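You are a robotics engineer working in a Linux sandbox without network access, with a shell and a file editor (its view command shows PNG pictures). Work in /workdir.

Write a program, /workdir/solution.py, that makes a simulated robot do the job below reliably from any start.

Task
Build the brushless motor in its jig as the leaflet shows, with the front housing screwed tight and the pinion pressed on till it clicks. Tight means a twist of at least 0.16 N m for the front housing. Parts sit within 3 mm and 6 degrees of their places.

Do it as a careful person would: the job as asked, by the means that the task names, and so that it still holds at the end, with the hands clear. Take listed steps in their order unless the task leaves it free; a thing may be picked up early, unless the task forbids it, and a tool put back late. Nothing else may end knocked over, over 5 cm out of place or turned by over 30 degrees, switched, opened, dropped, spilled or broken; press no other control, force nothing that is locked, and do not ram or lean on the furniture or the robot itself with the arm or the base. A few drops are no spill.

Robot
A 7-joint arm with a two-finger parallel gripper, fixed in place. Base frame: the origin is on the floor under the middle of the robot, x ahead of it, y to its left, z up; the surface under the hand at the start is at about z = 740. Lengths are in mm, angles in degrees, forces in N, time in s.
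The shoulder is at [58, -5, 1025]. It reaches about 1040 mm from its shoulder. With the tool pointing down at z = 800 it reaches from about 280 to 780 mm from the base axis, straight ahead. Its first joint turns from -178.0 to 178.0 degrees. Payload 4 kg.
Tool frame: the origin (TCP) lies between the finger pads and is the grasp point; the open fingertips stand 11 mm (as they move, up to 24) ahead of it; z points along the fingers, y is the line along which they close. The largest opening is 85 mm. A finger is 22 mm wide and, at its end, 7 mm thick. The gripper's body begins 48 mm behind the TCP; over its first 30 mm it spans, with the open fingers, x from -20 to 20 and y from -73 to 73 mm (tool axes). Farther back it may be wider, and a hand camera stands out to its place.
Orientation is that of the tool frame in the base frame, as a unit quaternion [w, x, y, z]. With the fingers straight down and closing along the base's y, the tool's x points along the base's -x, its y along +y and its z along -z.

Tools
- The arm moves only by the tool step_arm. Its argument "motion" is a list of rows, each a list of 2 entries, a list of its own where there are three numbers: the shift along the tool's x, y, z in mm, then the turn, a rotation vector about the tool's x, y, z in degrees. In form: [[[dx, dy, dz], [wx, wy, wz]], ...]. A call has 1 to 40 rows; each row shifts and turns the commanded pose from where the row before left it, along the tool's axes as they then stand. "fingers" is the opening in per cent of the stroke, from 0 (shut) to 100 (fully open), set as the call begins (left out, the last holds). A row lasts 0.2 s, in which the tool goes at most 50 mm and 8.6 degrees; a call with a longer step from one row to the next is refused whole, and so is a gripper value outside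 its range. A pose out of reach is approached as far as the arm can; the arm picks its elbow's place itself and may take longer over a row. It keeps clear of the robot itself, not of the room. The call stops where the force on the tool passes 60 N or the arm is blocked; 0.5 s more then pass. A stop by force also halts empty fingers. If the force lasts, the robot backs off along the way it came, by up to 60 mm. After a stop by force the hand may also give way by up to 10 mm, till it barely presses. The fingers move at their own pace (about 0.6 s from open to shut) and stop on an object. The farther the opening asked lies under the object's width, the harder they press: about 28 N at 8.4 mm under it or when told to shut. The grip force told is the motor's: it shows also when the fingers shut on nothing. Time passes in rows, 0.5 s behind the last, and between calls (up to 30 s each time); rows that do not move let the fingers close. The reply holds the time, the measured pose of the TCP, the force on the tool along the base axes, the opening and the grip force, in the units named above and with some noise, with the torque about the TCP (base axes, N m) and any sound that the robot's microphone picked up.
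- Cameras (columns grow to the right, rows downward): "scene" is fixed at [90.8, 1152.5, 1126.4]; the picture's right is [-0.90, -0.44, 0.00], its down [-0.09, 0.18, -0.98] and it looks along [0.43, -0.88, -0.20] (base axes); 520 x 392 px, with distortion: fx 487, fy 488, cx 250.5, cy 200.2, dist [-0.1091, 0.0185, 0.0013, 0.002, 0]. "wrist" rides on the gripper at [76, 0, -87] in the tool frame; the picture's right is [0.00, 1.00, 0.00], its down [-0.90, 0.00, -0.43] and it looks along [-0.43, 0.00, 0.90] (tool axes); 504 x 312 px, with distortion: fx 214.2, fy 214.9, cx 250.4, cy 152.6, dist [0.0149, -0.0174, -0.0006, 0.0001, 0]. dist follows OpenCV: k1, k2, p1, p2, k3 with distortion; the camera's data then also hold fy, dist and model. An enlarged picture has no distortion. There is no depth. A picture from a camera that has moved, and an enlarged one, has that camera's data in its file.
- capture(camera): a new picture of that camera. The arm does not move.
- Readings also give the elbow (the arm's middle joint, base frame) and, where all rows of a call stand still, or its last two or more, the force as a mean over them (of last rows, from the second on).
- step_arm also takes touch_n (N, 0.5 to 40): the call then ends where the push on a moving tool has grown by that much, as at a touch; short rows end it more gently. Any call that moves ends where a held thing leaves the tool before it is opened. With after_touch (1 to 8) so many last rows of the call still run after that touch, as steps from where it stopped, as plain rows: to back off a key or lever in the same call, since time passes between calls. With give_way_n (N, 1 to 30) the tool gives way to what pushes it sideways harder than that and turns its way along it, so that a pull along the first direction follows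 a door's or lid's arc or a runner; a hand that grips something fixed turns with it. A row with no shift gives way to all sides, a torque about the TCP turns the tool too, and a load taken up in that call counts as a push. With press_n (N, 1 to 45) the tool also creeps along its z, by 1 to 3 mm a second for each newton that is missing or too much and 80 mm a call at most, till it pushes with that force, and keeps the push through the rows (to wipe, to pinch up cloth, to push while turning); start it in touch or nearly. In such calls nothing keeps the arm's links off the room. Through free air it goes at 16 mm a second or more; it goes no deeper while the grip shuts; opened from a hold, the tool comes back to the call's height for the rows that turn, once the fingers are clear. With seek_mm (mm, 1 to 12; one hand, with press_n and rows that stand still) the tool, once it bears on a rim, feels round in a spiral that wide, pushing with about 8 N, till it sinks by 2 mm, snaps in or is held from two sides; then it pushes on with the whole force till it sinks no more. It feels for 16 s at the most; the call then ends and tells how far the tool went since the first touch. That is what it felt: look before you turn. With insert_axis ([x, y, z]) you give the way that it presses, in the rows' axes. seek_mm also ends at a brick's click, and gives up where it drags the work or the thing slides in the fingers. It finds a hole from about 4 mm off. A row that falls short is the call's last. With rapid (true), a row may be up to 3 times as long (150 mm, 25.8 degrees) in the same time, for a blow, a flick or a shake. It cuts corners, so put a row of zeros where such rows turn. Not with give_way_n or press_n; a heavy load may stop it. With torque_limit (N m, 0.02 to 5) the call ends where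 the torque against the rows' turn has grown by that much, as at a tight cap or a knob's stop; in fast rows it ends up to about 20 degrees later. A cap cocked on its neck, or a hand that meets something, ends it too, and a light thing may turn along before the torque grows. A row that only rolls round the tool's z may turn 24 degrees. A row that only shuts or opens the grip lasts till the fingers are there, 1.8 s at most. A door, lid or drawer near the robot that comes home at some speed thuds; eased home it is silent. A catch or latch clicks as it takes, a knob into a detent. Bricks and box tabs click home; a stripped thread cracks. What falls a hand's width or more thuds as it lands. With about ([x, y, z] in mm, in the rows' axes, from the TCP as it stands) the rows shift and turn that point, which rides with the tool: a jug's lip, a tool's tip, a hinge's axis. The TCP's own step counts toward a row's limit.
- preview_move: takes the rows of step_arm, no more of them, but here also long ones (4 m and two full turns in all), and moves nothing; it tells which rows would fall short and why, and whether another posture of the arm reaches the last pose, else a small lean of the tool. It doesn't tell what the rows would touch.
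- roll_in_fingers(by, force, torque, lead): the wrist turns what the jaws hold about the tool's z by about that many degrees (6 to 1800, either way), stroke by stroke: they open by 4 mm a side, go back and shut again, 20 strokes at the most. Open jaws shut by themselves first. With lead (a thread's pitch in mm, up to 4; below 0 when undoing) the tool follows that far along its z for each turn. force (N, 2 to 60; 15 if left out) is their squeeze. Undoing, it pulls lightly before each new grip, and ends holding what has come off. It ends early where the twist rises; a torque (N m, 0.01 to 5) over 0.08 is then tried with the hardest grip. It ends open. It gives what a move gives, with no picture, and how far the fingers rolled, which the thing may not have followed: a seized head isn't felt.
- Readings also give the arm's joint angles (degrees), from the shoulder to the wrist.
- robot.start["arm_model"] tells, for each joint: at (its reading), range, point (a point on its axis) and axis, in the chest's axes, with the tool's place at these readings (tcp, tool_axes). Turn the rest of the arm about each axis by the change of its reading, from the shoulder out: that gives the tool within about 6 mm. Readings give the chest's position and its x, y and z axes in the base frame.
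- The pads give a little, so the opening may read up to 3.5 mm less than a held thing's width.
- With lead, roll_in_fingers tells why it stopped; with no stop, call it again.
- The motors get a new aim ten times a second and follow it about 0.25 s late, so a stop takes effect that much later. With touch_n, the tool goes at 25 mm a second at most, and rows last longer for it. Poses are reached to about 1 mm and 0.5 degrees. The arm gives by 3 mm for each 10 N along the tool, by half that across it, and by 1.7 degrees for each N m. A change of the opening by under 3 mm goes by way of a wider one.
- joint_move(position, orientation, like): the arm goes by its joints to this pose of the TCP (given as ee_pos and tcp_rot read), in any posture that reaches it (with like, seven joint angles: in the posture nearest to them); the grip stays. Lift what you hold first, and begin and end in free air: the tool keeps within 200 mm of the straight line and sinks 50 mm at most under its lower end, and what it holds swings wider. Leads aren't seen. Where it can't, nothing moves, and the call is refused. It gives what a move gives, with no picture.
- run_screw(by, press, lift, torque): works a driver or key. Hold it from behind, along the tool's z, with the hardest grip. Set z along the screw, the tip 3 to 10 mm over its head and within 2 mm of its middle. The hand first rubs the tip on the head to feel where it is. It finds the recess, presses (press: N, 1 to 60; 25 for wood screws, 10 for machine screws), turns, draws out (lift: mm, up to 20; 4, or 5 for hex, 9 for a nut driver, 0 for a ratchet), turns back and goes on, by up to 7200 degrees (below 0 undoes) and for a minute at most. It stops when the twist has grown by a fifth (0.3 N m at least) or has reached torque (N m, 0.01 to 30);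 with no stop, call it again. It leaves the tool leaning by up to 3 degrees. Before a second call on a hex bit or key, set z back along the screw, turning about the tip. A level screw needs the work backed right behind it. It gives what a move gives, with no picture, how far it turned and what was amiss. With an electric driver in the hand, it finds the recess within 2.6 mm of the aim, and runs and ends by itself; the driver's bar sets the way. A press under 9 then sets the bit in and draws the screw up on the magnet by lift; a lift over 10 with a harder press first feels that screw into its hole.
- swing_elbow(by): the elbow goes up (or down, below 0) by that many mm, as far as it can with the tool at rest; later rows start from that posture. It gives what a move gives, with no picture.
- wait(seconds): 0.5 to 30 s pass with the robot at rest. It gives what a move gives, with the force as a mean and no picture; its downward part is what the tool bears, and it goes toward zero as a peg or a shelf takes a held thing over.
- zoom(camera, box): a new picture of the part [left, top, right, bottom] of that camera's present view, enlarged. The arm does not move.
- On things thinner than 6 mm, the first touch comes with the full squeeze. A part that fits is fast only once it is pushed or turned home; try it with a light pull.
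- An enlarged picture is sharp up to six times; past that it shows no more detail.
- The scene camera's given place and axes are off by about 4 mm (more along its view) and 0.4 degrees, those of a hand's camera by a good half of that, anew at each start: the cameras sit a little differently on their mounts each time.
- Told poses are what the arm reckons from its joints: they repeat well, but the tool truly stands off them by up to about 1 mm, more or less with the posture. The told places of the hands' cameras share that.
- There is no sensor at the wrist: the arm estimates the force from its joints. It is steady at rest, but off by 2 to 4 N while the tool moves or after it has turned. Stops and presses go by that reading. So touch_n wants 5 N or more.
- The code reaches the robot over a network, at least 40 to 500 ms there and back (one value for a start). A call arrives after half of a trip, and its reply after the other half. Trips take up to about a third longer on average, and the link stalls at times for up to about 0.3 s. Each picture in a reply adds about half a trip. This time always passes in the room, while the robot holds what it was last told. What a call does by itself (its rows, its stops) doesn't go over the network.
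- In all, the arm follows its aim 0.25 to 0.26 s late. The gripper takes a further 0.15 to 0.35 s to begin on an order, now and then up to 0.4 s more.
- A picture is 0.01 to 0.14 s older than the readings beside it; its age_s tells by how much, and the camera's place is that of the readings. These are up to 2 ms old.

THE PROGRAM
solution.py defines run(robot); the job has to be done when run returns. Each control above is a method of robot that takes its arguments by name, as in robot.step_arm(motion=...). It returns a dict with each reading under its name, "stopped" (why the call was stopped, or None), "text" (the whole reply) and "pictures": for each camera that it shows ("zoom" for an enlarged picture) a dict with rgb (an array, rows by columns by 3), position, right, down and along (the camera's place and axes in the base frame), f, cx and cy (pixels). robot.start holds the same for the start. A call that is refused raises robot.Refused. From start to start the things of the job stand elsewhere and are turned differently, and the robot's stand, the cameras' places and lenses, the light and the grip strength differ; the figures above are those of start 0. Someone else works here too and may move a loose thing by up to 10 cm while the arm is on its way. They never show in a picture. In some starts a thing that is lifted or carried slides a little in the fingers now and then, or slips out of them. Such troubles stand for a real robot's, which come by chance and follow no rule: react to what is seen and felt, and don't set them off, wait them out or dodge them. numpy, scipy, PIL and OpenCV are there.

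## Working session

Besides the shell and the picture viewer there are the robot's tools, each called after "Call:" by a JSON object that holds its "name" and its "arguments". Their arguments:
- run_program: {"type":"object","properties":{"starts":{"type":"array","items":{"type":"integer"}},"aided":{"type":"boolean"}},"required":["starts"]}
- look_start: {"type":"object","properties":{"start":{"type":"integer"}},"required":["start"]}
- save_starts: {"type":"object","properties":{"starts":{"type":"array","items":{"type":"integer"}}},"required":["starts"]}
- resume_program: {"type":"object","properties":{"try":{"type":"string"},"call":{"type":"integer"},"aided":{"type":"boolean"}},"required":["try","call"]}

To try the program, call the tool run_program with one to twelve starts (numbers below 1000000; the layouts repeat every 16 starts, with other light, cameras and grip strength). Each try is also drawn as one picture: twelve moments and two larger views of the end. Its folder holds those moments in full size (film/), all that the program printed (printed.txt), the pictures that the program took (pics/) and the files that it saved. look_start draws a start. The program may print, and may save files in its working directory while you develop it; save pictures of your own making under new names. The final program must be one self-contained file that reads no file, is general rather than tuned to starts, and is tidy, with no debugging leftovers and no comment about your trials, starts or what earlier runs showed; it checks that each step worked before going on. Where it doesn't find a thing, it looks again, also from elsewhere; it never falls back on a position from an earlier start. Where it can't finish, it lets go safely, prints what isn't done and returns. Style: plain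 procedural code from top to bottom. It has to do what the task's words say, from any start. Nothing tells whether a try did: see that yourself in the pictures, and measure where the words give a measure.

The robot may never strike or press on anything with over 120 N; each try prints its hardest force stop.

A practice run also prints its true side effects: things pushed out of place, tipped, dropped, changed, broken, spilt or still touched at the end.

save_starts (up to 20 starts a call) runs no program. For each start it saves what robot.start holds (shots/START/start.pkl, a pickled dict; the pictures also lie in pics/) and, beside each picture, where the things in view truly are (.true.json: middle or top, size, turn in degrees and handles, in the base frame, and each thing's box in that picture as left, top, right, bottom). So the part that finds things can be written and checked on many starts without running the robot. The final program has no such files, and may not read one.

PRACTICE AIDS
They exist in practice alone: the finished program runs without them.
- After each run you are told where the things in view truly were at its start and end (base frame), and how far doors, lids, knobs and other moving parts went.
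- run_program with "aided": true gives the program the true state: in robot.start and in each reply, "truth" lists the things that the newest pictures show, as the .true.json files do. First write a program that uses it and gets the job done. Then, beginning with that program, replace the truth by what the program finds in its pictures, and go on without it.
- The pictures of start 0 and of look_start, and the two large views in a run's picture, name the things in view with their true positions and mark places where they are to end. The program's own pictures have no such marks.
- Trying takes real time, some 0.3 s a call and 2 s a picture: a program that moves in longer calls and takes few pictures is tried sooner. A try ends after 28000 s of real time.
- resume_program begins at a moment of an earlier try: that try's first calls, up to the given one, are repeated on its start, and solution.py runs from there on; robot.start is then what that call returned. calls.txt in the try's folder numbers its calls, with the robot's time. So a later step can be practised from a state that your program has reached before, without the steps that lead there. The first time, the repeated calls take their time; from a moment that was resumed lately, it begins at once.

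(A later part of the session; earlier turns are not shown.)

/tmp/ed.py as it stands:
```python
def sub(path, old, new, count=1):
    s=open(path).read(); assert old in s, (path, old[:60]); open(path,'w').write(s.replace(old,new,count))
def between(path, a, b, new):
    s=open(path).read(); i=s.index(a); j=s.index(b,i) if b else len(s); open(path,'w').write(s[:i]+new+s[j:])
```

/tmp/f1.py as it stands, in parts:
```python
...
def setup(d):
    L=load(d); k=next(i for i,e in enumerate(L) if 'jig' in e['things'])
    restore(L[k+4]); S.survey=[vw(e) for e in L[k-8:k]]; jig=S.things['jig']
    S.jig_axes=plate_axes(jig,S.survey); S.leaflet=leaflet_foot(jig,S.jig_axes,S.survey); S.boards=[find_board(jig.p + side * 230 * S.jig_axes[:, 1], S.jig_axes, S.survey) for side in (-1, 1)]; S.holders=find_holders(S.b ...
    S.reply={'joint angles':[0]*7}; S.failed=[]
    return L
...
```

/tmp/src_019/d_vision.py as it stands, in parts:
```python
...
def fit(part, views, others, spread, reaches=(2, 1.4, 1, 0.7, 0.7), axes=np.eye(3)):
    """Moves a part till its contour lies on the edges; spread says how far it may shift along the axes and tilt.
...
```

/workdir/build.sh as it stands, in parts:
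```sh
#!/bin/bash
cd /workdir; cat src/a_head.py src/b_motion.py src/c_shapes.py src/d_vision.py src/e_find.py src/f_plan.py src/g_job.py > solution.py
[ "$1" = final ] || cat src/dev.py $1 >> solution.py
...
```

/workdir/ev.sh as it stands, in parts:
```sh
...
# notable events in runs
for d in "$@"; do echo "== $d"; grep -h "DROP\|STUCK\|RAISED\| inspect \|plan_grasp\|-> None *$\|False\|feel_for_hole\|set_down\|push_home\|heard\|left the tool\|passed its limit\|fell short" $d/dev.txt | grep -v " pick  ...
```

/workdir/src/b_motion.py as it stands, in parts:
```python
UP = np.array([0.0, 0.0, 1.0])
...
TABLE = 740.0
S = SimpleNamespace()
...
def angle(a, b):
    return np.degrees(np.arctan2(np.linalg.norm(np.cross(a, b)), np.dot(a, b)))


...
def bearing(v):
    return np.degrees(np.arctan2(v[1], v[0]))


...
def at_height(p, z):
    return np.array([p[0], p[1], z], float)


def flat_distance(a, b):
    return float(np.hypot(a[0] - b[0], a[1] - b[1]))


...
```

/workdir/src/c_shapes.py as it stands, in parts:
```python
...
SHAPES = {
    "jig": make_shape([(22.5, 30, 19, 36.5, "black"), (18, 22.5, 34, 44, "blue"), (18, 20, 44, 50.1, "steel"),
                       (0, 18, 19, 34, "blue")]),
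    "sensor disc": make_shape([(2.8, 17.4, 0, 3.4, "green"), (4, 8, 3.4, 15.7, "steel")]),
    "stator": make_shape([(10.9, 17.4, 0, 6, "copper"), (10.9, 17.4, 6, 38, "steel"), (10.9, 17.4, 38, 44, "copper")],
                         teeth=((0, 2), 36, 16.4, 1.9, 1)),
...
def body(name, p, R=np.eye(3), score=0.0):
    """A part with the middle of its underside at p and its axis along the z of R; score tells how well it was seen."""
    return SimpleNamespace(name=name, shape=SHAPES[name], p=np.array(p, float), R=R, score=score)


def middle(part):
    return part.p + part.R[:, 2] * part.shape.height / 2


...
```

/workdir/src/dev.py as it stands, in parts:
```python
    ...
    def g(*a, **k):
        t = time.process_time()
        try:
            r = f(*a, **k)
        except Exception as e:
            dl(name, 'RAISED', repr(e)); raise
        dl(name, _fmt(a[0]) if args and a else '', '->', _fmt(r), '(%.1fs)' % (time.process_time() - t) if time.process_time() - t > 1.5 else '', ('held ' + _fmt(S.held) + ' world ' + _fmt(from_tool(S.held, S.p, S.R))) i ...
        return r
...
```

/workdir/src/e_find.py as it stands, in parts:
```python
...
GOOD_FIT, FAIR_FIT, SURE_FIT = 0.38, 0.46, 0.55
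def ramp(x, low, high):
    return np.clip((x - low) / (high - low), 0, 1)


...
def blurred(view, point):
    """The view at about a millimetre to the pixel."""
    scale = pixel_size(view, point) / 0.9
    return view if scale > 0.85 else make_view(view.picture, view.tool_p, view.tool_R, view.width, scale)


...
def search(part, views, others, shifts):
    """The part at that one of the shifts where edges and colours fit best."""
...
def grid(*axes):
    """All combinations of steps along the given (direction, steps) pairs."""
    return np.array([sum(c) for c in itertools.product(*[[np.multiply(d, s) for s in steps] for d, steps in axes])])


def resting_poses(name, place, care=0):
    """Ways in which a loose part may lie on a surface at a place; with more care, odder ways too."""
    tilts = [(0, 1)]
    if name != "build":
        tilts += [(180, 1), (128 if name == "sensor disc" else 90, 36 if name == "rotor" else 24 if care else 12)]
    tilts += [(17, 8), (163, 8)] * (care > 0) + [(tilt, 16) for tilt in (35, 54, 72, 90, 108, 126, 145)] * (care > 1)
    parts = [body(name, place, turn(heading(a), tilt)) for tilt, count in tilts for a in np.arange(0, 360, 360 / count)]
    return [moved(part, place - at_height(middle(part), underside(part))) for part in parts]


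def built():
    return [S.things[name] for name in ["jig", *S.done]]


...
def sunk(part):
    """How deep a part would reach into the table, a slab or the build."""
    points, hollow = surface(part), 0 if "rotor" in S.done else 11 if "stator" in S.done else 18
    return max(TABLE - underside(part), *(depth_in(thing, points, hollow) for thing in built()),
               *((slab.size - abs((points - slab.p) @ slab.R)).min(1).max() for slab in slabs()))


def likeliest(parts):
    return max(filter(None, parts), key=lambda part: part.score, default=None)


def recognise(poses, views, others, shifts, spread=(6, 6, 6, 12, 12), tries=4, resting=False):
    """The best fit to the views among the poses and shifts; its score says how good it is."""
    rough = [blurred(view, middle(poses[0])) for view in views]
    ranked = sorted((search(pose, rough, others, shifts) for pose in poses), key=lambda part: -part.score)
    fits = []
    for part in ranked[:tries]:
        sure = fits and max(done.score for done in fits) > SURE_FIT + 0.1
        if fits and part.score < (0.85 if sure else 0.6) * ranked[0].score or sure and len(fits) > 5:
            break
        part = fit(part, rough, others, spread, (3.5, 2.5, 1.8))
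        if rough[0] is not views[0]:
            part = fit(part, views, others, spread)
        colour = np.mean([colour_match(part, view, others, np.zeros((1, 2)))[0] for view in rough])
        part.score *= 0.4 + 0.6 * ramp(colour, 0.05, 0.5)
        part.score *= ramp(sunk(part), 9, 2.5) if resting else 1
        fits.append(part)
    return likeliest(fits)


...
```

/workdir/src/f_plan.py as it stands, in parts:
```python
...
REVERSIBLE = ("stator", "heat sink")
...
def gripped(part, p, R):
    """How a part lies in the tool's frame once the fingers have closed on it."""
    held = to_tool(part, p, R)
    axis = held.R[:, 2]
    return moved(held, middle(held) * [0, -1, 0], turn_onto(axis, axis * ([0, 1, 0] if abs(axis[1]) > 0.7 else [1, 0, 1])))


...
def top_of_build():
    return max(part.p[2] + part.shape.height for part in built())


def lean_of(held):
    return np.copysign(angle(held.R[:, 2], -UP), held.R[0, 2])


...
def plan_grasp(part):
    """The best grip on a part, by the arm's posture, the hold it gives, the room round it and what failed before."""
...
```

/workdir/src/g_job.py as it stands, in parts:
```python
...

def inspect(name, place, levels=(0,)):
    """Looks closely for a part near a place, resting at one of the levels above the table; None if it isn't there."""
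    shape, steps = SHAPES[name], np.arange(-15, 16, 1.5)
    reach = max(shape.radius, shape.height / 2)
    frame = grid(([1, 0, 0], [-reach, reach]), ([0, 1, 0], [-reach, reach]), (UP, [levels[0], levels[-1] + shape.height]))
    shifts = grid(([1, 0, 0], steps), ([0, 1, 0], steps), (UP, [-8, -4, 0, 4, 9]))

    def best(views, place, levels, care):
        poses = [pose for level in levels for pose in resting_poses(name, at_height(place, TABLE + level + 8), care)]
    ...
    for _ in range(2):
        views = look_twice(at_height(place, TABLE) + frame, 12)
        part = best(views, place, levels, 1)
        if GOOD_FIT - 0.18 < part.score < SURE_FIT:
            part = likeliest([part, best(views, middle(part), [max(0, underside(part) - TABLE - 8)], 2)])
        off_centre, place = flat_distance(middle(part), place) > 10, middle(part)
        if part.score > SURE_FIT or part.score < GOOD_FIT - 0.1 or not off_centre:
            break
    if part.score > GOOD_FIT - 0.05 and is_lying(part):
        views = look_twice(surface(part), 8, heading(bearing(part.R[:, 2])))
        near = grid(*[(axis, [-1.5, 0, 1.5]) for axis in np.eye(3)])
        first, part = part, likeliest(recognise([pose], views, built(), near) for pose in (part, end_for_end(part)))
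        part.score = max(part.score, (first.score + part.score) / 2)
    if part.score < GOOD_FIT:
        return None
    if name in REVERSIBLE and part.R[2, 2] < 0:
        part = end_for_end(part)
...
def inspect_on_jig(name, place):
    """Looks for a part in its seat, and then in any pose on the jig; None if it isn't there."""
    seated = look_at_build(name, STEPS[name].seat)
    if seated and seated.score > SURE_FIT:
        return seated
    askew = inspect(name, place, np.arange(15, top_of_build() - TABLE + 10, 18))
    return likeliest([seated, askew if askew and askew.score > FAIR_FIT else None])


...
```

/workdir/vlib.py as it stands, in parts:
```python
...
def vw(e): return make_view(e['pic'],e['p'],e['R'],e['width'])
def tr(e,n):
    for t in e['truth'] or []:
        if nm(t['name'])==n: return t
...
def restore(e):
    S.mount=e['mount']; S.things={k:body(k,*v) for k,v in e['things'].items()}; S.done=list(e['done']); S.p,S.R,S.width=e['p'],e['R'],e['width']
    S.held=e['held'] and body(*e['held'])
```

View /workdir/pics/a.png

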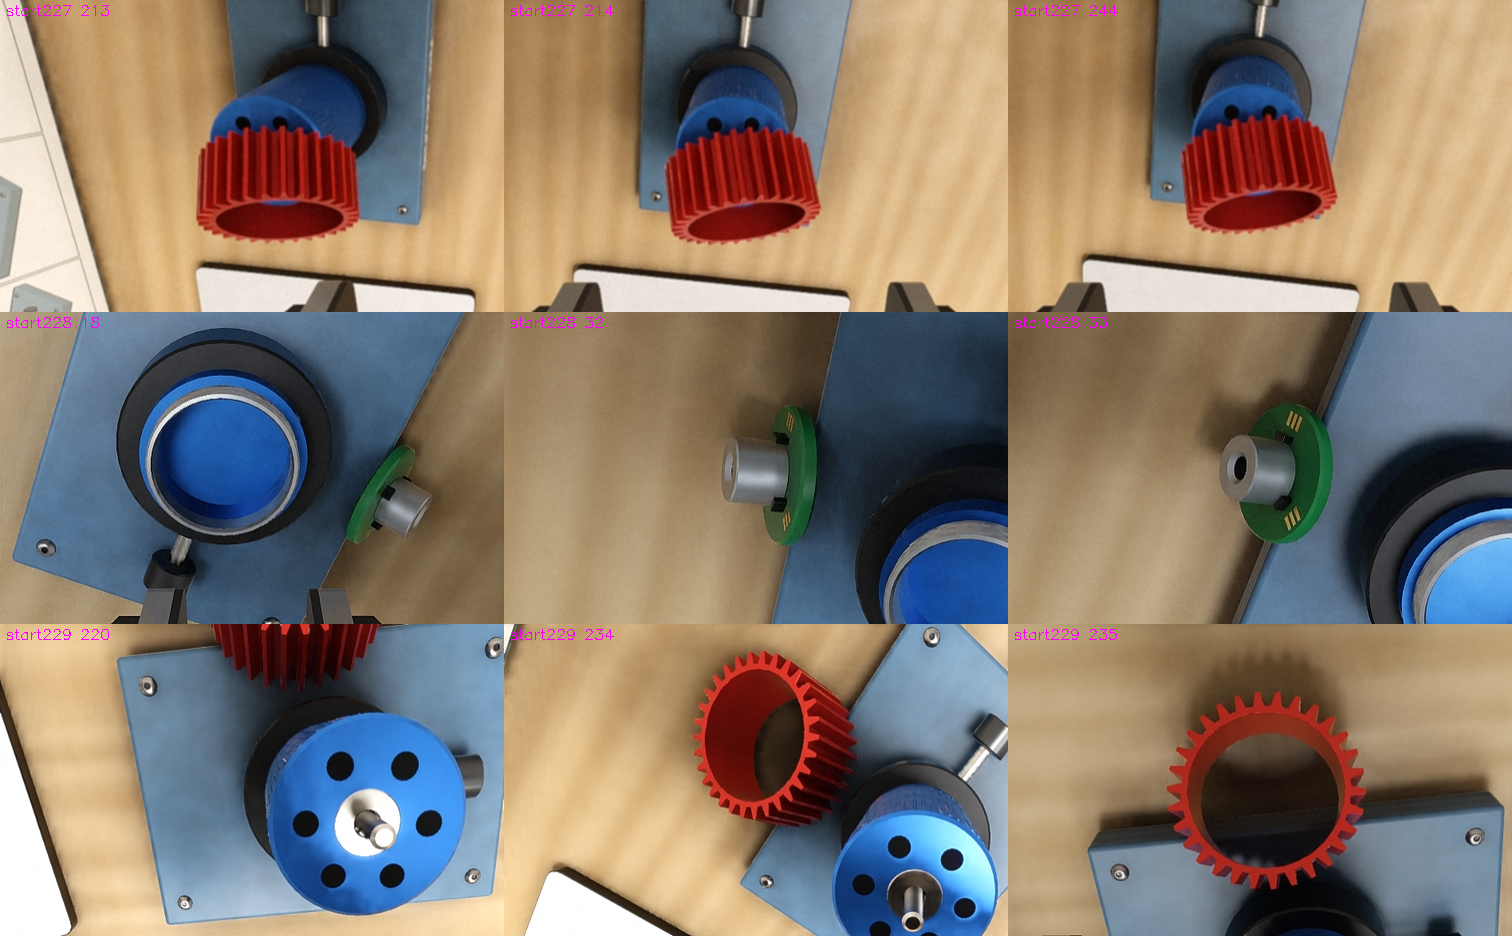

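```bash
cd /workdir && cat > /tmp/i1.py <<'EOF'
exec(open('/tmp/f1.py').read().split("if __name__")[0])
CASES=[('023_start227','heat sink',213,[598,90],True),('023_start227','heat sink',244,[594.5,69.1],True),('023_start228','sensor disc',32,[655.6,217.1],False),('023_start229','heat sink',234,[664.8,-72.7],False)]
last=None
for run,name,k,place,onjig in CASES:
    if run!=last: L=setup('runs/'+run); last=run
    restore(L[k]); views=[vw(L[k]),vw(L[k+1])]; T=tr(L[k],name); print(run,name,T['centre'],T['tilt'], 'place', middle(S.things[name]).round(0))
    place=np.array([*place,0.]); levels=np.arange(15, top_of_build() - TABLE + 10, 18) if onjig else (0,18)
    steps=np.arange(-15, 16, 1.5); shifts = grid(([1, 0, 0], steps), ([0, 1, 0], steps), (UP, [-8, -4, 0, 4, 9]))
    for care in (1,2):
        t=time.time()
        poses = [pose for level in levels for pose in resting_poses(name, at_height(place, TABLE + level + 8), care)]
        rough = [blurred(view, middle(poses[0])) for view in views]
        ranked = sorted((search(pose, rough, built(), shifts) for pose in poses), key=lambda part: -part.score)
        print('  care',care,len(poses),'%.0fs'%(time.time()-t))
        for p in ranked[:5]:
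            f=fit(fit(p,rough,built(),(6,6,6,12,12),(3.5,2.5,1.8)),views,built(),(6,6,6,12,12))
            print('    %.2f'%p.score,(middle(p)-T['centre']).round(0),'tilt %.0f b%.0f'%(angle(p.R[:,2],UP),bearing(p.R[:,2])),'-> %.2f'%f.score,(middle(f)-T['centre']).round(0),'tilt %.0f b%.0f'%(angle(f.R[:,2],UP),bearing(f.R[:,2])),'sunk %.1f %.1f'%(sunk(p),sunk(f)))
EOF
OMP_NUM_THREADS=1 python /tmp/i1.py
```

```text
023_start227 heat sink [590.0, 85.0, 842.0] 46 place [591.  65. 753.]
  care 1 294 11s
    0.67 [  6.  18. -58.] tilt 90 b-0 -> 0.30 [  9.  20. -58.] tilt 87 b7 sunk 11.2 10.7
    0.67 [  8.  18. -58.] tilt 90 b180 -> 0.30 [  9.  21. -58.] tilt 93 b-173 sunk 11.1 11.2
    0.66 [  5.   2. -23.] tilt 90 b180 -> 0.29 [  6.   1. -24.] tilt 94 b-173 sunk 11.2 11.2
    0.64 [  5.   2. -23.] tilt 90 b-0 -> 0.29 [  6.   1. -24.] tilt 86 b7 sunk 11.2 11.2
    0.62 [  5.  -2. -18.] tilt 90 b-0 -> 0.26 [  5.  -2. -19.] tilt 87 b5 sunk 10.9 11.1
  care 2 1078 42s
    0.74 [ 17.  11. -38.] tilt 72 b-0 -> 0.23 [ 17.  13. -43.] tilt 75 b-4 sunk 11.1 11.2
    0.74 [ 18.  18. -55.] tilt 108 b180 -> 0.23 [ 19.  21. -57.] tilt 106 b-180 sunk 11.0 10.7
    0.67 [  6.  18. -58.] tilt 90 b-0 -> 0.30 [  9.  20. -58.] tilt 87 b7 sunk 11.2 10.7
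    0.67 [  6.  18. -58.] tilt 90 b-0 -> 0.30 [  9.  20. -58.] tilt 87 b7 sunk 11.2 10.7
    0.67 [  8.  18. -58.] tilt 90 b180 -> 0.30 [  9.  21. -58.] tilt 93 b-173 sunk 11.1 11.2
023_start227 heat sink [590.0, 85.0, 842.0] 46 place [591.  65. 753.]
  care 1 294 11s
    0.45 [  2.  -2. -22.] tilt 90 b-165 -> 0.32 [  2.  -1. -23.] tilt 90 b-162 sunk 11.2 11.2
    0.44 [  2.  -2. -22.] tilt 90 b15 -> 0.32 [  2.  -1. -22.] tilt 90 b18 sunk 11.2 11.2
    0.41 [ 6. -8. -5.] tilt 90 b-0 -> 0.19 [ 6. -8. -7.] tilt 91 b2 sunk 11.1 11.0
    0.41 [ 6. -8. -5.] tilt 90 b180 -> 0.19 [ 6. -9. -5.] tilt 92 b-179 sunk 11.1 11.2
    0.38 [-8. -1. 13.] tilt 90 b180 -> 0.19 [-6.  0. 10.] tilt 91 b179 sunk 10.1 10.7
  care 2 1078 41s
    0.69 [ 0. -1. -2.] tilt 72 b90 -> 0.26 [-0. -2. -1.] tilt 64 b96 sunk 11.0 10.0
    0.69 [ 0. -1. -2.] tilt 108 b-90 -> 0.18 [-0. -1. -1.] tilt 123 b-79 sunk 11.0 6.0
    0.58 [ 0. -1. -2.] tilt 108 b-68 -> 0.24 [ 1. -4. -4.] tilt 112 b-72 sunk 10.9 11.2
    0.57 [ 0. -1. -2.] tilt 72 b112 -> 0.23 [ 1. -4. -4.] tilt 67 b108 sunk 11.1 11.1
    0.54 [ 0. -1. -3.] tilt 126 b-68 -> 0.71 [-0. -1. -1.] tilt 133 b-71 sunk 4.1 1.6
023_start228 sensor disc [654.0, 218.0, 759.0] 59 place [602. 221. 748.]
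  care 1 84 3s
    0.24 [-10.  -1.  -4.] tilt 128 b180 -> 0.31 [-11.  -0.  -7.] tilt 127 b177 sunk 8.0 9.7
    0.23 [ 0. -1.  4.] tilt 128 b30 -> 0.21 [ 0. -1.  4.] tilt 128 b25 sunk 5.5 5.9
    0.21 [-9.  2. -8.] tilt 128 b165 -> 0.24 [ -8.   2. -11.] tilt 130 b171 sunk 9.8 10.4
    0.21 [ 0. -2.  4.] tilt 128 b15 -> 0.23 [ 0. -1.  4.] tilt 129 b21 sunk 5.6 5.9
    0.19 [ 0.  4. -6.] tilt 17 b-0 -> 0.20 [-0.  3. -4.] tilt 19 b-16 sunk 9.0 7.8
  care 2 308 11s
    0.34 [-1.  1. -0.] tilt 72 b-0 -> 0.38 [-1.  0. -2.] tilt 68 b0 sunk 0.6 1.6
    0.32 [ 2.  1. -0.] tilt 54 b-0 -> 0.55 [ 1.  0. -1.] tilt 60 b1 sunk 0.0 0.5
    0.25 [ 2. -1. -0.] tilt 54 b-23 -> 0.24 [ 1. -0. -1.] tilt 50 b-16 sunk 2.0 1.8
    0.25 [-10.  -1.  -4.] tilt 126 b180 -> 0.27 [-11.  -3.  -1.] tilt 121 b-179 sunk 7.5 7.4
    0.24 [-13.   1.  -4.] tilt 108 b180 -> 0.29 [-13.   0.  -7.] tilt 112 b-179 sunk 10.6 10.7
023_start229 heat sink [659.0, -73.0, 765.0] 28 place [637. -59. 753.]
  care 1 84 3s
    0.33 [-3.  0. -4.] tilt 163 b180 -> 0.19 [-4. -0. -2.] tilt 162 b176 sunk 5.9 4.9
    0.33 [-3.  0. -0.] tilt 17 b-0 -> 0.21 [-3.  0. -0.] tilt 19 b2 sunk 3.3 3.3
    0.28 [-3. -1. -0.] tilt 17 b-45 -> 0.23 [-3. -2.  3.] tilt 19 b-23 sunk 7.4 3.3
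    0.28 [ -5.   0. -12.] tilt 0 b0 -> 0.17 [ -5.   1. -12.] tilt 8 b-6 sunk 18.8 15.3
    0.27 [-5. -3. -4.] tilt 163 b135 -> 0.21 [-5. -3. -3.] tilt 163 b150 sunk 11.5 8.8
  care 2 308 10s
    0.33 [-3.  0. -4.] tilt 163 b180 -> 0.19 [-4. -0. -2.] tilt 162 b176 sunk 5.9 4.9
    0.33 [-3.  0. -0.] tilt 17 b-0 -> 0.21 [-3.  0. -0.] tilt 19 b2 sunk 3.3 3.3
    0.31 [-0.  2.  2.] tilt 35 b-0 -> 0.85 [-0. -0.  0.] tilt 29 b-0 sunk 0.0 0.4
    0.30 [-0. -3.  2.] tilt 145 b-158 -> 0.35 [-0. -2.  1.] tilt 149 b-166 sunk 2.7 1.4
    0.29 [-0. -1.  2.] tilt 145 b180 -> 0.85 [-0. -0.  0.] tilt 151 b180 sunk 0.0 0.3
```

```bash
cd /workdir && cat > /tmp/e4.py <<'EOF'
exec(open('/tmp/ed.py').read())
between('src/g_job.py','def inspect(name','    if part.score > GOOD_FIT - 0.05 and is_lying','''def inspect(name, place, levels=(0,), leeway=15):
    """Looks closely for a part within leeway of a place, at one of the levels above the table; None if it isn't there."""
    shape, steps = SHAPES[name], np.arange(-leeway, leeway + 1, 1.5)
    reach = max(shape.radius, shape.height / 2) + leeway - 15
    frame = grid(([1, 0, 0], [-reach, reach]), ([0, 1, 0], [-reach, reach]), (UP, [levels[0], levels[-1] + shape.height]))
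    shifts = grid(([1, 0, 0], steps), ([0, 1, 0], steps), (UP, [-8, -4, 0, 4, 9]))
    for _ in range(2):
        views, part = look_twice(at_height(place, TABLE) + frame, 12), None
        for care in (1, 2):
            poses = [pose for level in levels for pose in resting_poses(name, at_height(place, TABLE + level + 8), care)]
            part = likeliest([part, recognise(poses, views, built(), shifts, tries=40, resting=True)])
            if part.score > SURE_FIT:
                break
        off_centre, place = flat_distance(middle(part), place) > leeway - 5, middle(part)
        if part.score > SURE_FIT or part.score < GOOD_FIT - 0.1 or not off_centre:
            break
''')
sub('src/g_job.py','''np.arange(15, top_of_build() - TABLE + 10, 18))''','''np.arange(15, top_of_build() - TABLE, 18), 27)''')
sub('src/e_find.py','''    ranked = sorted((search(pose, rough, others, shifts) for pose in poses), key=lambda part: -part.score)
    fits = []
''','''    ranked, fits = [search(pose, rough, others, shifts) for pose in poses], []
    for part in ranked if resting else ():
        part.score *= 0.5 + 0.5 * ramp(sunk(part), 10, 4)
    ranked.sort(key=lambda part: -part.score)
''')
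between('src/e_find.py','    tilts = [(0, 1)]','    parts = [body(name, place','''    tilts = [(0, 1)]
    if name != "build":
        tilts += [(180, 1), (128 if name == "sensor disc" else 90, 36 if name == "rotor" else 24 if care else 12)]
    tilts += [(17, 8), (163, 8)] * (care > 0)
    if care > 1:
        tilts = [(tilt, 16) for tilt in (30, 45, 60, 75, 90, 105, 120, 135, 150) if tilt <= 90 or name not in REVERSIBLE]
''')
sub('src/e_find.py','with more care, odder ways too."""','care 1 adds slight tilts, care 2 gives odd ones."""')
EOF
python /tmp/e4.py; cat > /tmp/i2.py <<'EOF'
exec(open('/tmp/f1.py').read().split("if __name__")[0])
CASES=[('023_start227','heat sink',213,[591,65],True),('023_start227','heat sink',244,[594.5,69.1],True),('023_start228','sensor disc',32,[655.6,217.1],False),('023_start229','heat sink',234,[664.8,-72.7],False),('023_start229','heat sink',245,[594.2,-79.6],True)]
last=None
for run,name,k,place,onjig in CASES:
    if run!=last: L=setup('runs/'+run); last=run
    restore(L[k]); views=[vw(L[k]),vw(L[k+1])]; T=tr(L[k],name); print(run,name,T and (T['centre'],T['tilt']))
    look_twice=lambda *a: views
    t=time.time(); place=np.array([*place,0.])
    f=inspect(name,place,np.arange(15, top_of_build() - TABLE, 18), 27) if onjig else inspect(name,place,(0,18))
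    print('   ',f and ('%.2f'%f.score,middle(f).round(0),'tilt %.0f b%.0f'%(angle(f.R[:,2],UP),bearing(f.R[:,2]))),'%.0fs'%(time.time()-t))
    if f: 
        S.things[name]=f; g=plan_grasp(f); print('    grip',g and (g.width,g.opening,g.cost,angle(g.R[:,2],-UP),lean_of(gripped(f,g.p,g.R))))
EOF
OMP_NUM_THREADS=1 python /tmp/i2.py
```

```text
023_start227 heat sink ([590.0, 85.0, 842.0], 46)
    ('0.70', array([590.,  84., 841.]), 'tilt 46 b109') 69s
    grip (58, 74, np.float64(20.041097707876233), np.float64(36.41399800745913), np.float64(10.000000000000007))
023_start227 heat sink ([590.0, 85.0, 842.0], 46)
    ('0.71', array([590.,  84., 841.]), 'tilt 46 b109') 72s
    grip (58, 74, np.float64(20.06454487554178), np.float64(36.46369531593473), np.float64(10.000000000000009))
023_start228 sensor disc ([654.0, 218.0, 759.0], 59)
    ('0.56', array([655., 218., 758.]), 'tilt 60 b1') 16s
    grip (16, 32, np.float64(53.35649220316314), np.float64(5.536974803929859), np.float64(53.999999999999986))
023_start229 heat sink ([659.0, -73.0, 765.0], 28)
    ('0.85', array([659., -73., 765.]), 'tilt 29 b-0') 12s
    grip (58, 74, np.float64(12.549786735079824), np.float64(13.559996592525865), np.float64(14.999999999999996))
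023_start229 heat sink ([659.0, -73.0, 765.0], 28)
    None 75s
```

```bash
cd /workdir && for n in 233 228 229 227 223; do echo == $n; awk "/DROP rotor/{f=1} f{print} /inspect cooling fan/{if(f)exit}" runs/023_start$n/dev.txt | grep "locate\|plan_grasp <rotor.*s 0.[1-9]\|way_out\|RAISED\|set_down\|left the tool\|see_hold\|drag\|press_n" | sed -e 's/plan_grasp <.*> -> /   plan /' -e 's/way_out <.*> -> /   way /' | cut -c1-230; done
```

```text
== 233
 327.9 insert RAISED Again('the rotor slipped out of the fingers')
 363.1 locate rotor -> <rotor [588.5, -74.3, 757.6] tilt 90.0 b163 s 0.60 err[-0.5, -0.3, -0.4] t90 y-107> (10.2s) 
 363.1    plan None  
 363.1    way [-42.3, -15.4, 0.0]  
 374.0    #209 step_arm {'press_n': 5} [562.4, -94.1, 781.6] F [1.8, 1.9, -0.5] Mz 0.19 w 0.0 23.6 q [-10, 45, 2, 92, -2, 43, -116]
 380.7 drag <rotor [588.5, -74.3, 757.6] tilt 90.0 b163 s 0.60 err[2.5, 10.7, 0.6] t91 y-106> -> None  
 421.7 locate rotor -> <rotor [585.5, -84.8, 757.0] tilt 90.0 b164 s 0.67 err[-0.5, 0.2, 0.0] t91 y-106> (17.1s) 
 421.7    plan None  
 421.7    way [-45.0, 0.0, 0.0]  
 433.5    #237 step_arm {'press_n': 5} [556.1, -89.3, 781.6] F [1.5, 3.3, -1.3] Mz 0.07 w 0.0 23.2 q [-10, 44, 1, 94, -1, 42, -118]
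 440.1 drag <rotor [585.5, -84.8, 757.0] tilt 90.0 b164 s 0.67 err[-0.5, 0.2, 0.0] t91 y-103> -> None  
 489.8 locate rotor -> <rotor [585.7, -84.9, 756.9] tilt 90.0 b167 s 0.67 err[-0.3, 0.1, -0.1] t91 y-103> (19.0s) 
 489.8    plan None  
 489.8    way [-45.0, 0.0, 0.0]  
 501.8    #269 step_arm {'press_n': 5} [558.8, -87.4, 780.1] F [3.0, 1.7, 3.3] Mz 0.01 w 0.0 23.5 q [-10, 45, 1, 94, -1, 42, -118]
 508.4 drag <rotor [585.7, -84.9, 756.9] tilt 90.0 b167 s 0.67 err[-0.3, 1.1, -0.1] t91 y-98> -> None  
 546.2 locate rotor -> <rotor [586.0, -85.3, 756.9] tilt 90.0 b172 s 0.67 err[0.0, 0.7, -0.1] t91 y-98> (9.0s) 
 546.2    plan <grip w 5 slant 0 roll 1 open 13 cost 321>  
 595.0 set_down  -> None  
 618.6 locate rotor -> <rotor [431.8, -154.5, 749.2] tilt 90.0 b-112 s 0.67 err[-0.2, 0.5, 0.2] t91 y-22> (11.4s) 
 618.6    plan <grip w 5 slant 28 roll 145 open 21 cost 44>  
 659.4 see_hold <> -> True  held <rotor [21.2, -0.3, 31.6] tilt 118.1 b180 s 0.00> world <rotor [595.1, 120.4, 872.4] tilt 0.2 b22 s 0.00 err[0.1, 0.4, -0.6] t1 y-5>
== 228
 436.0 insert RAISED Again('the rotor slipped out of the fingers')
 503.3 locate rotor -> <rotor [534.6, 239.3, 749.4] tilt 90.0 b-89 s 0.47 err[0.6, 0.3, -0.6] t90 y-1> (38.9s) 
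 503.3    plan None (2.6s) 
 503.3    way [-28.9, -34.5, 0.0]  
 519.2    #285 step_arm {'press_n': 5} [504.7, 220.6, 773.1] F [-1.3, -0.7, 0.4] Mz 0.23 w 0.0 29.3 q [27, 45, 1, 96, -2, 40, -117]
 525.7 drag <rotor [534.6, 239.3, 749.4] tilt 90.0 b-89 s 0.47 err[7.6, 22.3, -0.6] t90 y178> -> None  
 566.6 locate rotor -> <rotor [527.5, 217.6, 749.4] tilt 90.0 b-91 s 0.56 err[0.5, 0.6, -0.6] t90 y178> (21.2s) 
 566.6    plan None (2.4s) 
 566.6    way [-39.0, -22.5, 0.0]  
 580.2    #310 step_arm {'press_n': 5} [489.1, 210.8, 773.0] F [-0.5, 0.2, 1.7] Mz 0.15 w 0.0 28.7 q [25, 43, -1, 100, 1, 37, 60]
 586.7 drag <rotor [527.5, 217.6, 749.4] tilt 90.0 b-91 s 0.56 err[8.5, 9.6, -0.6] t90 y178> -> None  
 634.7 locate rotor -> <rotor [519.3, 208.2, 749.7] tilt 90.0 b-91 s 0.58 err[0.3, 0.2, -0.3] t90 y178> (17.0s) 
 634.7    plan <grip w 5 slant 28 roll 128 open 13 cost 77>  
 669.3 set_down  -> None  
 669.3 insert RAISED _Skip()
== 229
 503.8 insert RAISED Again('the rotor slipped out of the fingers')
 557.9 locate rotor -> <rotor [571.2, -159.0, 749.7] tilt 90.0 b179 s 0.49 err[-0.8, 1.0, -0.3] t90 y90> (30.2s) 
 557.9    plan None (2.1s) 
 557.9    way [-39.0, -22.5, 0.0]  
 566.9    #338 step_arm {'press_n': 5} [549.5, -181.2, 782.8] F [0.3, 0.3, 5.2] Mz 0.11 w 0.0 29.0 q [-19, 46, 2, 90, -3, 44, -84]
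 573.2 drag <rotor [571.2, -159.0, 749.7] tilt 90.0 b179 s 0.49 err[35.2, 16.0, -0.3] t90 y90> -> None  
 599.1 locate rotor -> <rotor [535.0, -174.5, 749.7] tilt 90.0 b180 s 0.55 err[-1.0, 0.5, -0.3] t90 y90> (11.3s) 
 599.1    plan <grip w 5 slant 0 roll 21 open 13 cost 256>  
 640.6 set_down  -> None  
 662.7 locate rotor -> <rotor [483.7, -138.7, 750.0] tilt 90.0 b-108 s 0.52 err[-0.3, 0.3, 0.0] t90 y162> (11.0s) 
 662.7    plan <grip w 5 slant 28 roll 139 open 21 cost 43>  
 688.6 pick RAISED Again('the rotor slipped out of the fingers')
 868.4 locate rotor -> <rotor [484.2, -139.2, 750.5] tilt 90.0 b-107 s 0.45 err[0.2, -0.2, 0.5] t89 y162> (74.3s) 
 868.4    plan <grip w 5 slant 28 roll 139 open 21 cost 164>  
 918.1 pick RAISED Again('the rotor slipped out of the fingers')
 945.8 locate rotor -> <rotor [484.3, -140.0, 750.6] tilt 87.4 b-104 s 0.55 err[0.3, -0.0, 0.6] t89 y165> (8.9s) 
 945.8    plan <grip w 5 slant 57 roll 154 open 21 cost 88>  
 973.1    #554 step_arm {} [477.4, -179.4, 901.5] F [-0.8, 0.7, 0.9] Mz -0.06 w 0.0 29.1 q [-53, 52, -4, 81, -40, 88, 143] stopped in row 6: the held thing left the tool; the commanded pose is now the measured one
 976.8 aim_over_jig RAISED Again('the rotor slipped out of the fingers')
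 976.8 insert RAISED Again('the rotor slipped out of the fingers')
1012.5 locate rotor -> <rotor [479.9, -153.5, 750.3] tilt 90.0 b-97 s 0.53 err[-0.1, 0.5, 0.3] t90 y173> (15.0s) 
1012.5    plan <grip w 5 slant 52 roll 151 open 21 cost 60>  
1053.8 see_hold <> -> True  held <rotor [12.4, -0.5, 39.8] tilt 141.9 b-180 s 0.00> world <rotor [595.0, -80.0, 872.9] tilt 0.2 b116 s 0.00 err[-1.0, 1.0, -0.1] t0 y156>
== 227
 596.3 insert RAISED Again('the rotor slipped out of the fingers')
 645.6 locate rotor -> <rotor [489.4, -67.5, 749.3] tilt 90.0 b-156 s 0.62 err[-0.6, -0.5, 0.3] t91 y-63> (16.0s) 
 645.6    plan <grip w 5 slant 0 roll 35 open 13 cost 253>  
 682.9 set_down  -> None  
 705.7 locate rotor -> <rotor [466.5, 9.9, 749.6] tilt 90.0 b-88 s 0.56 err[-0.5, -1.1, 0.6] t91 y5> (10.8s) 
 705.7    plan <grip w 5 slant 28 roll 144 open 21 cost 44>  
 739.1 aim_over_jig RAISED Again('the rotor slipped out of the fingers')
 739.1 insert RAISED Again('the rotor slipped out of the fingers')
 767.0 locate rotor -> <rotor [463.7, 28.5, 749.5] tilt 90.0 b-90 s 0.58 err[-0.3, -0.5, 0.5] t91 y3> (10.1s) 
 767.0    plan <grip w 5 slant 28 roll 144 open 21 cost 44>  
 806.9 see_hold <> -> True  held <rotor [22.0, -0.3, 31.9] tilt 118.0 b180 s 0.00> world <rotor [594.3, 69.0, 872.3] tilt 0.3 b33 s 0.00 err[-0.7, 0.0, 0.3] t1 y-65>
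== 223
 396.4 insert RAISED Again('the rotor slipped out of the fingers')
 497.9 locate rotor -> <rotor [559.6, -110.5, 749.2] tilt 90.0 b151 s 0.60 err[0.6, 0.5, 0.2] t91 y-119> (27.9s) 
 497.9    plan <grip w 5 slant 0 roll -17 open 21 cost 236>  
 539.5 set_down  -> None (1.7s) 
 565.2 locate rotor -> <rotor [535.2, -89.9, 749.2] tilt 90.0 b79 s 0.59 err[-0.8, 0.1, 0.2] t91 y170> (13.6s) 
 565.2    plan <grip w 5 slant 28 roll -135 open 21 cost 54>  
 593.0 pick RAISED Again('the rotor slipped out of the fingers')
 624.9 locate rotor -> <rotor [535.2, -88.6, 749.2] tilt 90.0 b79 s 0.59 err[-0.8, 0.4, 0.2] t91 y169> (11.7s) 
 624.9    plan <grip w 5 slant 28 roll -135 open 21 cost 174>  
 666.8 see_hold <> -> True  held <rotor [21.9, 0.1, 31.5] tilt 118.0 b-180 s 0.00> world <rotor [644.6, -29.4, 872.3] tilt 0.1 b-76 s 0.00 err[-0.4, 0.6, 0.3] t1 y144>
```

```bash
cd /workdir && awk '$1>=662 && $1<=690 || $1>=868 && $1<=920 || $1>=945 && $1<=978' runs/023_start229/dev.txt | grep -v zoom | cut -c1-260; echo; awk '$1>=565 && $1<=594' runs/023_start223/dev.txt | grep -v zoom | cut -c1-260; echo;  awk '$1>=705 && $1<=740' runs/023_start227/dev.txt | grep -v zoom | cut -c1-260
```

```text
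 662.7 inspect rotor -> <rotor [483.7, -138.7, 750.0] tilt 90.0 b-108 s 0.52 err[-0.3, 0.3, 0.0] t90 y162> (11.0s) 
 662.7 locate rotor -> <rotor [483.7, -138.7, 750.0] tilt 90.0 b-108 s 0.52 err[-0.3, 0.3, 0.0] t90 y162> (11.0s) 
 662.7 plan_grasp <rotor [483.7, -138.7, 750.0] tilt 90.0 b-108 s 0.52 err[-0.3, 0.3, 0.0] t90 y162> -> <grip w 5 slant 28 roll 139 open 21 cost 43>  
 662.7    #387 step_arm {'fingers': 24.705882352941178} [512.4, -24.4, 870.4] F [-2.3, -0.3, -2.2] Mz -0.02 w 20.8 0.1 q [-3, 31, 0, 100, 0, 49, -15]
 675.5 find_again <rotor [483.7, -138.7, 750.0] tilt 90.0 b-108 s 0.52 err[-0.3, 0.3, 0.0] t90 y162> -> <rotor [484.4, -138.8, 750.0] tilt 90.0 b-108 s 0.54 err[0.4, 0.2, 0.0] t90 y162>  
 680.0    #397 step_arm {'touch_n': 7} [474.0, -171.0, 768.1] F [0.6, -0.9, 1.1] Mz 0.19 w 20.8 0.0 q [-43, 48, -5, 99, -31, 48, 136]
 682.5 find_again <rotor [484.4, -138.8, 750.0] tilt 90.0 b-108 s 0.54 err[0.4, 0.2, 0.0] t90 y162> -> <rotor [484.6, -138.9, 750.0] tilt 90.0 b-108 s 0.60 err[0.6, 0.1, 0.0] t90 y162>  
 683.5    #400 step_arm {'fingers': 0.0} [474.0, -171.4, 768.4] F [-0.2, -1.5, 1.4] Mz 0.12 w 4.8 33.8 q [-43, 48, -5, 99, -31, 48, 136]
 685.2    #401 step_arm {'touch_n': 8} [474.0, -171.9, 790.2] F [-0.1, 0.7, -1.4] Mz -0.14 w 0.0 28.2 q [-42, 46, -3, 99, -31, 51, 135]
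 687.0    #402 step_arm {'fingers': 15.058823529411766} [473.9, -171.8, 790.2] F [0.3, 0.7, -1.2] Mz -0.09 w 12.8 0.1 q [-42, 46, -3, 99, -31, 51, 135]
 688.6 pick RAISED Again('the rotor slipped out of the fingers')
 868.4 inspect rotor -> None (20.7s) 
 868.4 inspect_on_jig rotor -> None (21.4s) 
 868.4 locate rotor -> <rotor [484.2, -139.2, 750.5] tilt 90.0 b-107 s 0.45 err[0.2, -0.2, 0.5] t89 y162> (74.3s) 
 868.4 plan_grasp <rotor [484.2, -139.2, 750.5] tilt 90.0 b-107 s 0.45 err[0.2, -0.2, 0.5] t89 y162> -> <grip w 5 slant 28 roll 139 open 21 cost 164>  
 868.4    #509 step_arm {'fingers': 24.705882352941178} [512.5, -57.2, 960.3] F [0.5, 1.3, -0.9] Mz 0.0 w 20.8 0.0 q [-7, 24, 1, 92, 0, 64, -91]
 905.8 find_again <rotor [484.2, -139.2, 750.5] tilt 90.0 b-107 s 0.45 err[0.2, -0.2, 0.5] t89 y162> -> <rotor [484.5, -139.3, 750.5] tilt 90.0 b-107 s 0.50 err[0.5, -0.3, 0.5] t89 y162>  
 907.0    #515 step_arm {'touch_n': 7} [474.7, -172.0, 767.9] F [0.9, -1.1, 1.0] Mz 0.17 w 20.8 0.0 q [-43, 48, -5, 99, -30, 49, 136]
 909.4 find_again <rotor [484.5, -139.3, 750.5] tilt 90.0 b-107 s 0.50 err[0.5, -0.3, 0.5] t89 y162> -> <rotor [484.5, -139.1, 750.4] tilt 90.0 b-107 s 0.57 err[0.5, -0.1, 0.4] t89 y162>  
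 913.0    #521 step_arm {'fingers': 0.0} [475.0, -171.7, 767.9] F [1.5, 0.2, 0.6] Mz 0.1 w 4.8 32.9 q [-43, 49, -5, 98, -30, 49, 136]
 914.6    #522 step_arm {'touch_n': 8} [474.4, -171.6, 790.2] F [-1.7, -0.9, -1.3] Mz -0.28 w 0.0 29.4 q [-43, 46, -4, 98, -29, 51, 135]
 916.5    #523 step_arm {'fingers': 15.058823529411766} [474.5, -171.7, 790.3] F [-1.4, -0.8, -1.1] Mz -0.22 w 12.8 0.2 q [-43, 46, -4, 98, -29, 51, 135]
 918.1 pick RAISED Again('the rotor slipped out of the fingers')
 945.8 inspect rotor -> <rotor [484.3, -140.0, 750.6] tilt 87.4 b-104 s 0.55 err[0.3, -0.0, 0.6] t89 y165> (8.9s) 
 945.8 locate rotor -> <rotor [484.3, -140.0, 750.6] tilt 87.4 b-104 s 0.55 err[0.3, -0.0, 0.6] t89 y165> (8.9s) 
 945.8 plan_grasp <rotor [484.3, -140.0, 750.6] tilt 87.4 b-104 s 0.55 err[0.3, -0.0, 0.6] t89 y165> -> <grip w 5 slant 57 roll 154 open 21 cost 88>  
 945.8    #537 step_arm {'fingers': 24.705882352941178} [504.8, -24.2, 869.3] F [-1.7, 0.6, -2.4] Mz -0.09 w 20.8 0.2 q [-3, 30, 1, 102, -1, 48, -11]
 960.2 find_again <rotor [484.3, -140.0, 750.6] tilt 87.4 b-104 s 0.55 err[0.3, -0.0, 0.6] t89 y165> -> <rotor [485.1, -140.4, 750.6] tilt 87.5 b-104 s 0.66 err[1.1, -0.4, 0.6] t89 y165>  
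 962.1    #545 step_arm {'touch_n': 7} [474.8, -178.7, 762.6] F [1.0, -1.4, -0.6] Mz 0.22 w 20.8 0.1 q [-53, 67, -3, 80, -41, 78, 152]
 965.0 find_again <rotor [485.1, -140.4, 750.6] tilt 87.5 b-104 s 0.66 err[1.1, -0.4, 0.6] t89 y165> -> <rotor [484.9, -140.6, 750.6] tilt 87.5 b-104 s 0.67 err[0.9, -0.6, 0.6] t89 y165>  
 969.4    #552 step_arm {'fingers': 0.0} [475.2, -177.9, 763.1] F [2.0, -0.6, -1.2] Mz 0.12 w 4.8 33.3 q [-53, 67, -3, 80, -41, 79, 152]
 971.2    #553 step_arm {'touch_n': 8} [475.4, -178.6, 785.0] F [-0.6, 0.0, -2.0] Mz -0.13 w 4.8 33.4 q [-53, 64, -4, 81, -40, 80, 151]
 973.1 pick  -> None  held <rotor [10.2, 0.0, 39.3] tilt 150.0 b180 s 0.00> world <rotor [484.4, -141.1, 772.5] tilt 87.5 b-103 s 0.00 err[-0.6, -0.1, 0.5] t89 y166>
 973.1    #554 step_arm {} [477.4, -179.4, 901.5] F [-0.8, 0.7, 0.9] Mz -0.06 w 0.0 29.1 q [-53, 52, -4, 81, -40, 88, 143] stopped in row 6: the held thing left the tool; the commanded pose is now the measured one
 975.1    #555 step_arm {'fingers': 15.058823529411766} [476.5, -179.1, 899.3] F [0.0, -0.3, 1.0] Mz 0.18 w 12.8 0.1 q [-53, 52, -4, 81, -40, 88, 143]
 976.8 aim_over_jig RAISED Again('the rotor slipped out of the fingers')
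 976.8 insert RAISED Again('the rotor slipped out of the fingers')

 565.2 inspect rotor -> <rotor [535.2, -89.9, 749.2] tilt 90.0 b79 s 0.59 err[-0.8, 0.1, 0.2] t91 y170> (13.6s) 
 565.2 locate rotor -> <rotor [535.2, -89.9, 749.2] tilt 90.0 b79 s 0.59 err[-0.8, 0.1, 0.2] t91 y170> (13.6s) 
 565.2 plan_grasp <rotor [535.2, -89.9, 749.2] tilt 90.0 b79 s 0.59 err[-0.8, 0.1, 0.2] t91 y170> -> <grip w 5 slant 28 roll -135 open 21 cost 54>  
 565.2    #312 step_arm {'fingers': 24.705882352941178} [504.4, -203.8, 869.9] F [-0.5, -1.0, -3.2] Mz -0.28 w 20.7 0.1 q [-25, 35, 0, 93, 0, 53, 14]
 578.6 find_again <rotor [535.2, -89.9, 749.2] tilt 90.0 b79 s 0.59 err[-0.8, 0.1, 0.2] t91 y170> -> <rotor [535.7, -89.5, 749.2] tilt 90.0 b79 s 0.50 err[-0.3, 0.5, 0.2] t91 y170>  
 583.8    #322 step_arm {'touch_n': 7} [541.9, -56.1, 766.9] F [1.0, 0.3, 0.5] Mz -0.05 w 20.7 0.0 q [12, 51, 5, 92, 29, 51, -131]
 586.3 find_again <rotor [535.7, -89.5, 749.2] tilt 90.0 b79 s 0.50 err[-0.3, 0.5, 0.2] t91 y170> -> <rotor [535.4, -89.7, 749.2] tilt 90.0 b79 s 0.57 err[-0.6, 0.3, 0.2] t91 y170>  
 587.6    #325 step_arm {'fingers': 0.0} [542.1, -55.8, 767.2] F [0.8, -0.5, 0.2] Mz -0.06 w 4.8 19.9 q [13, 51, 5, 92, 29, 51, -131]
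 589.4    #326 step_arm {'touch_n': 8} [541.8, -56.3, 788.9] F [-1.1, 1.1, -0.8] Mz -0.16 w 0.0 18.8 q [12, 48, 4, 92, 29, 54, -130]
 591.3    #327 step_arm {'fingers': 15.058823529411766} [541.9, -56.3, 789.0] F [-1.0, 0.8, -1.4] Mz -0.15 w 12.9 0.1 q [12, 48, 4, 92, 29, 54, -130]
 593.0 pick RAISED Again('the rotor slipped out of the fingers')

 705.7 inspect rotor -> <rotor [466.5, 9.9, 749.6] tilt 90.0 b-88 s 0.56 err[-0.5, -1.1, 0.6] t91 y5> (10.8s) 
 705.7 locate rotor -> <rotor [466.5, 9.9, 749.6] tilt 90.0 b-88 s 0.56 err[-0.5, -1.1, 0.6] t91 y5> (10.8s) 
 705.7 plan_grasp <rotor [466.5, 9.9, 749.6] tilt 90.0 b-88 s 0.56 err[-0.5, -1.1, 0.6] t91 y5> -> <grip w 5 slant 28 roll 144 open 21 cost 44>  
 705.7    #388 step_arm {'fingers': 24.705882352941178} [454.8, 127.4, 869.7] F [-0.6, -1.7, 0.2] Mz 0.08 w 20.8 0.1 q [17, 27, -1, 108, 1, 45, -17]
 719.2 find_again <rotor [466.5, 9.9, 749.6] tilt 90.0 b-88 s 0.56 err[-0.5, -1.1, 0.6] t91 y5> -> <rotor [466.1, 9.9, 749.6] tilt 90.0 b-88 s 0.52 err[-0.9, -1.1, 0.6] t91 y5>  
 724.1    #398 step_arm {'touch_n': 7} [467.6, -24.3, 767.4] F [-1.3, -1.0, -0.5] Mz -0.07 w 20.8 0.0 q [-26, 46, -4, 107, -33, 45, 142]
 726.6 find_again <rotor [466.1, 9.9, 749.6] tilt 90.0 b-88 s 0.52 err[-0.9, -1.1, 0.6] t91 y5> -> <rotor [466.0, 9.9, 749.6] tilt 90.0 b-88 s 0.60 err[-1.0, -1.1, 0.6] t91 y5>  
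 731.5    #405 step_arm {'fingers': 0.0} [466.8, -24.5, 767.7] F [-0.6, 1.4, -0.2] Mz -0.03 w 4.7 36.5 q [-25, 46, -4, 107, -33, 44, 141]
 733.4    #406 step_arm {'touch_n': 8} [466.9, -24.8, 789.4] F [1.9, -2.0, -1.0] Mz 0.1 w 4.7 36.0 q [-25, 43, -4, 107, -32, 47, 139]
 735.3 pick  -> None  held <rotor [21.9, 0.0, 32.1] tilt 117.9 b-180 s 0.00> world <rotor [466.0, 9.6, 771.2] tilt 89.9 b-89 s 0.00 err[-1.0, -0.4, 0.2] t91 y4>
 737.4    #408 step_arm {'fingers': 14.941176470588236} [466.7, -24.5, 921.8] F [0.0, -0.3, 0.0] Mz 0.0 w 12.7 0.1 q [-24, 29, -1, 101, -27, 66, 128]
 739.1 aim_over_jig RAISED Again('the rotor slipped out of the fingers')
 739.1 insert RAISED Again('the rotor slipped out of the fingers')
```

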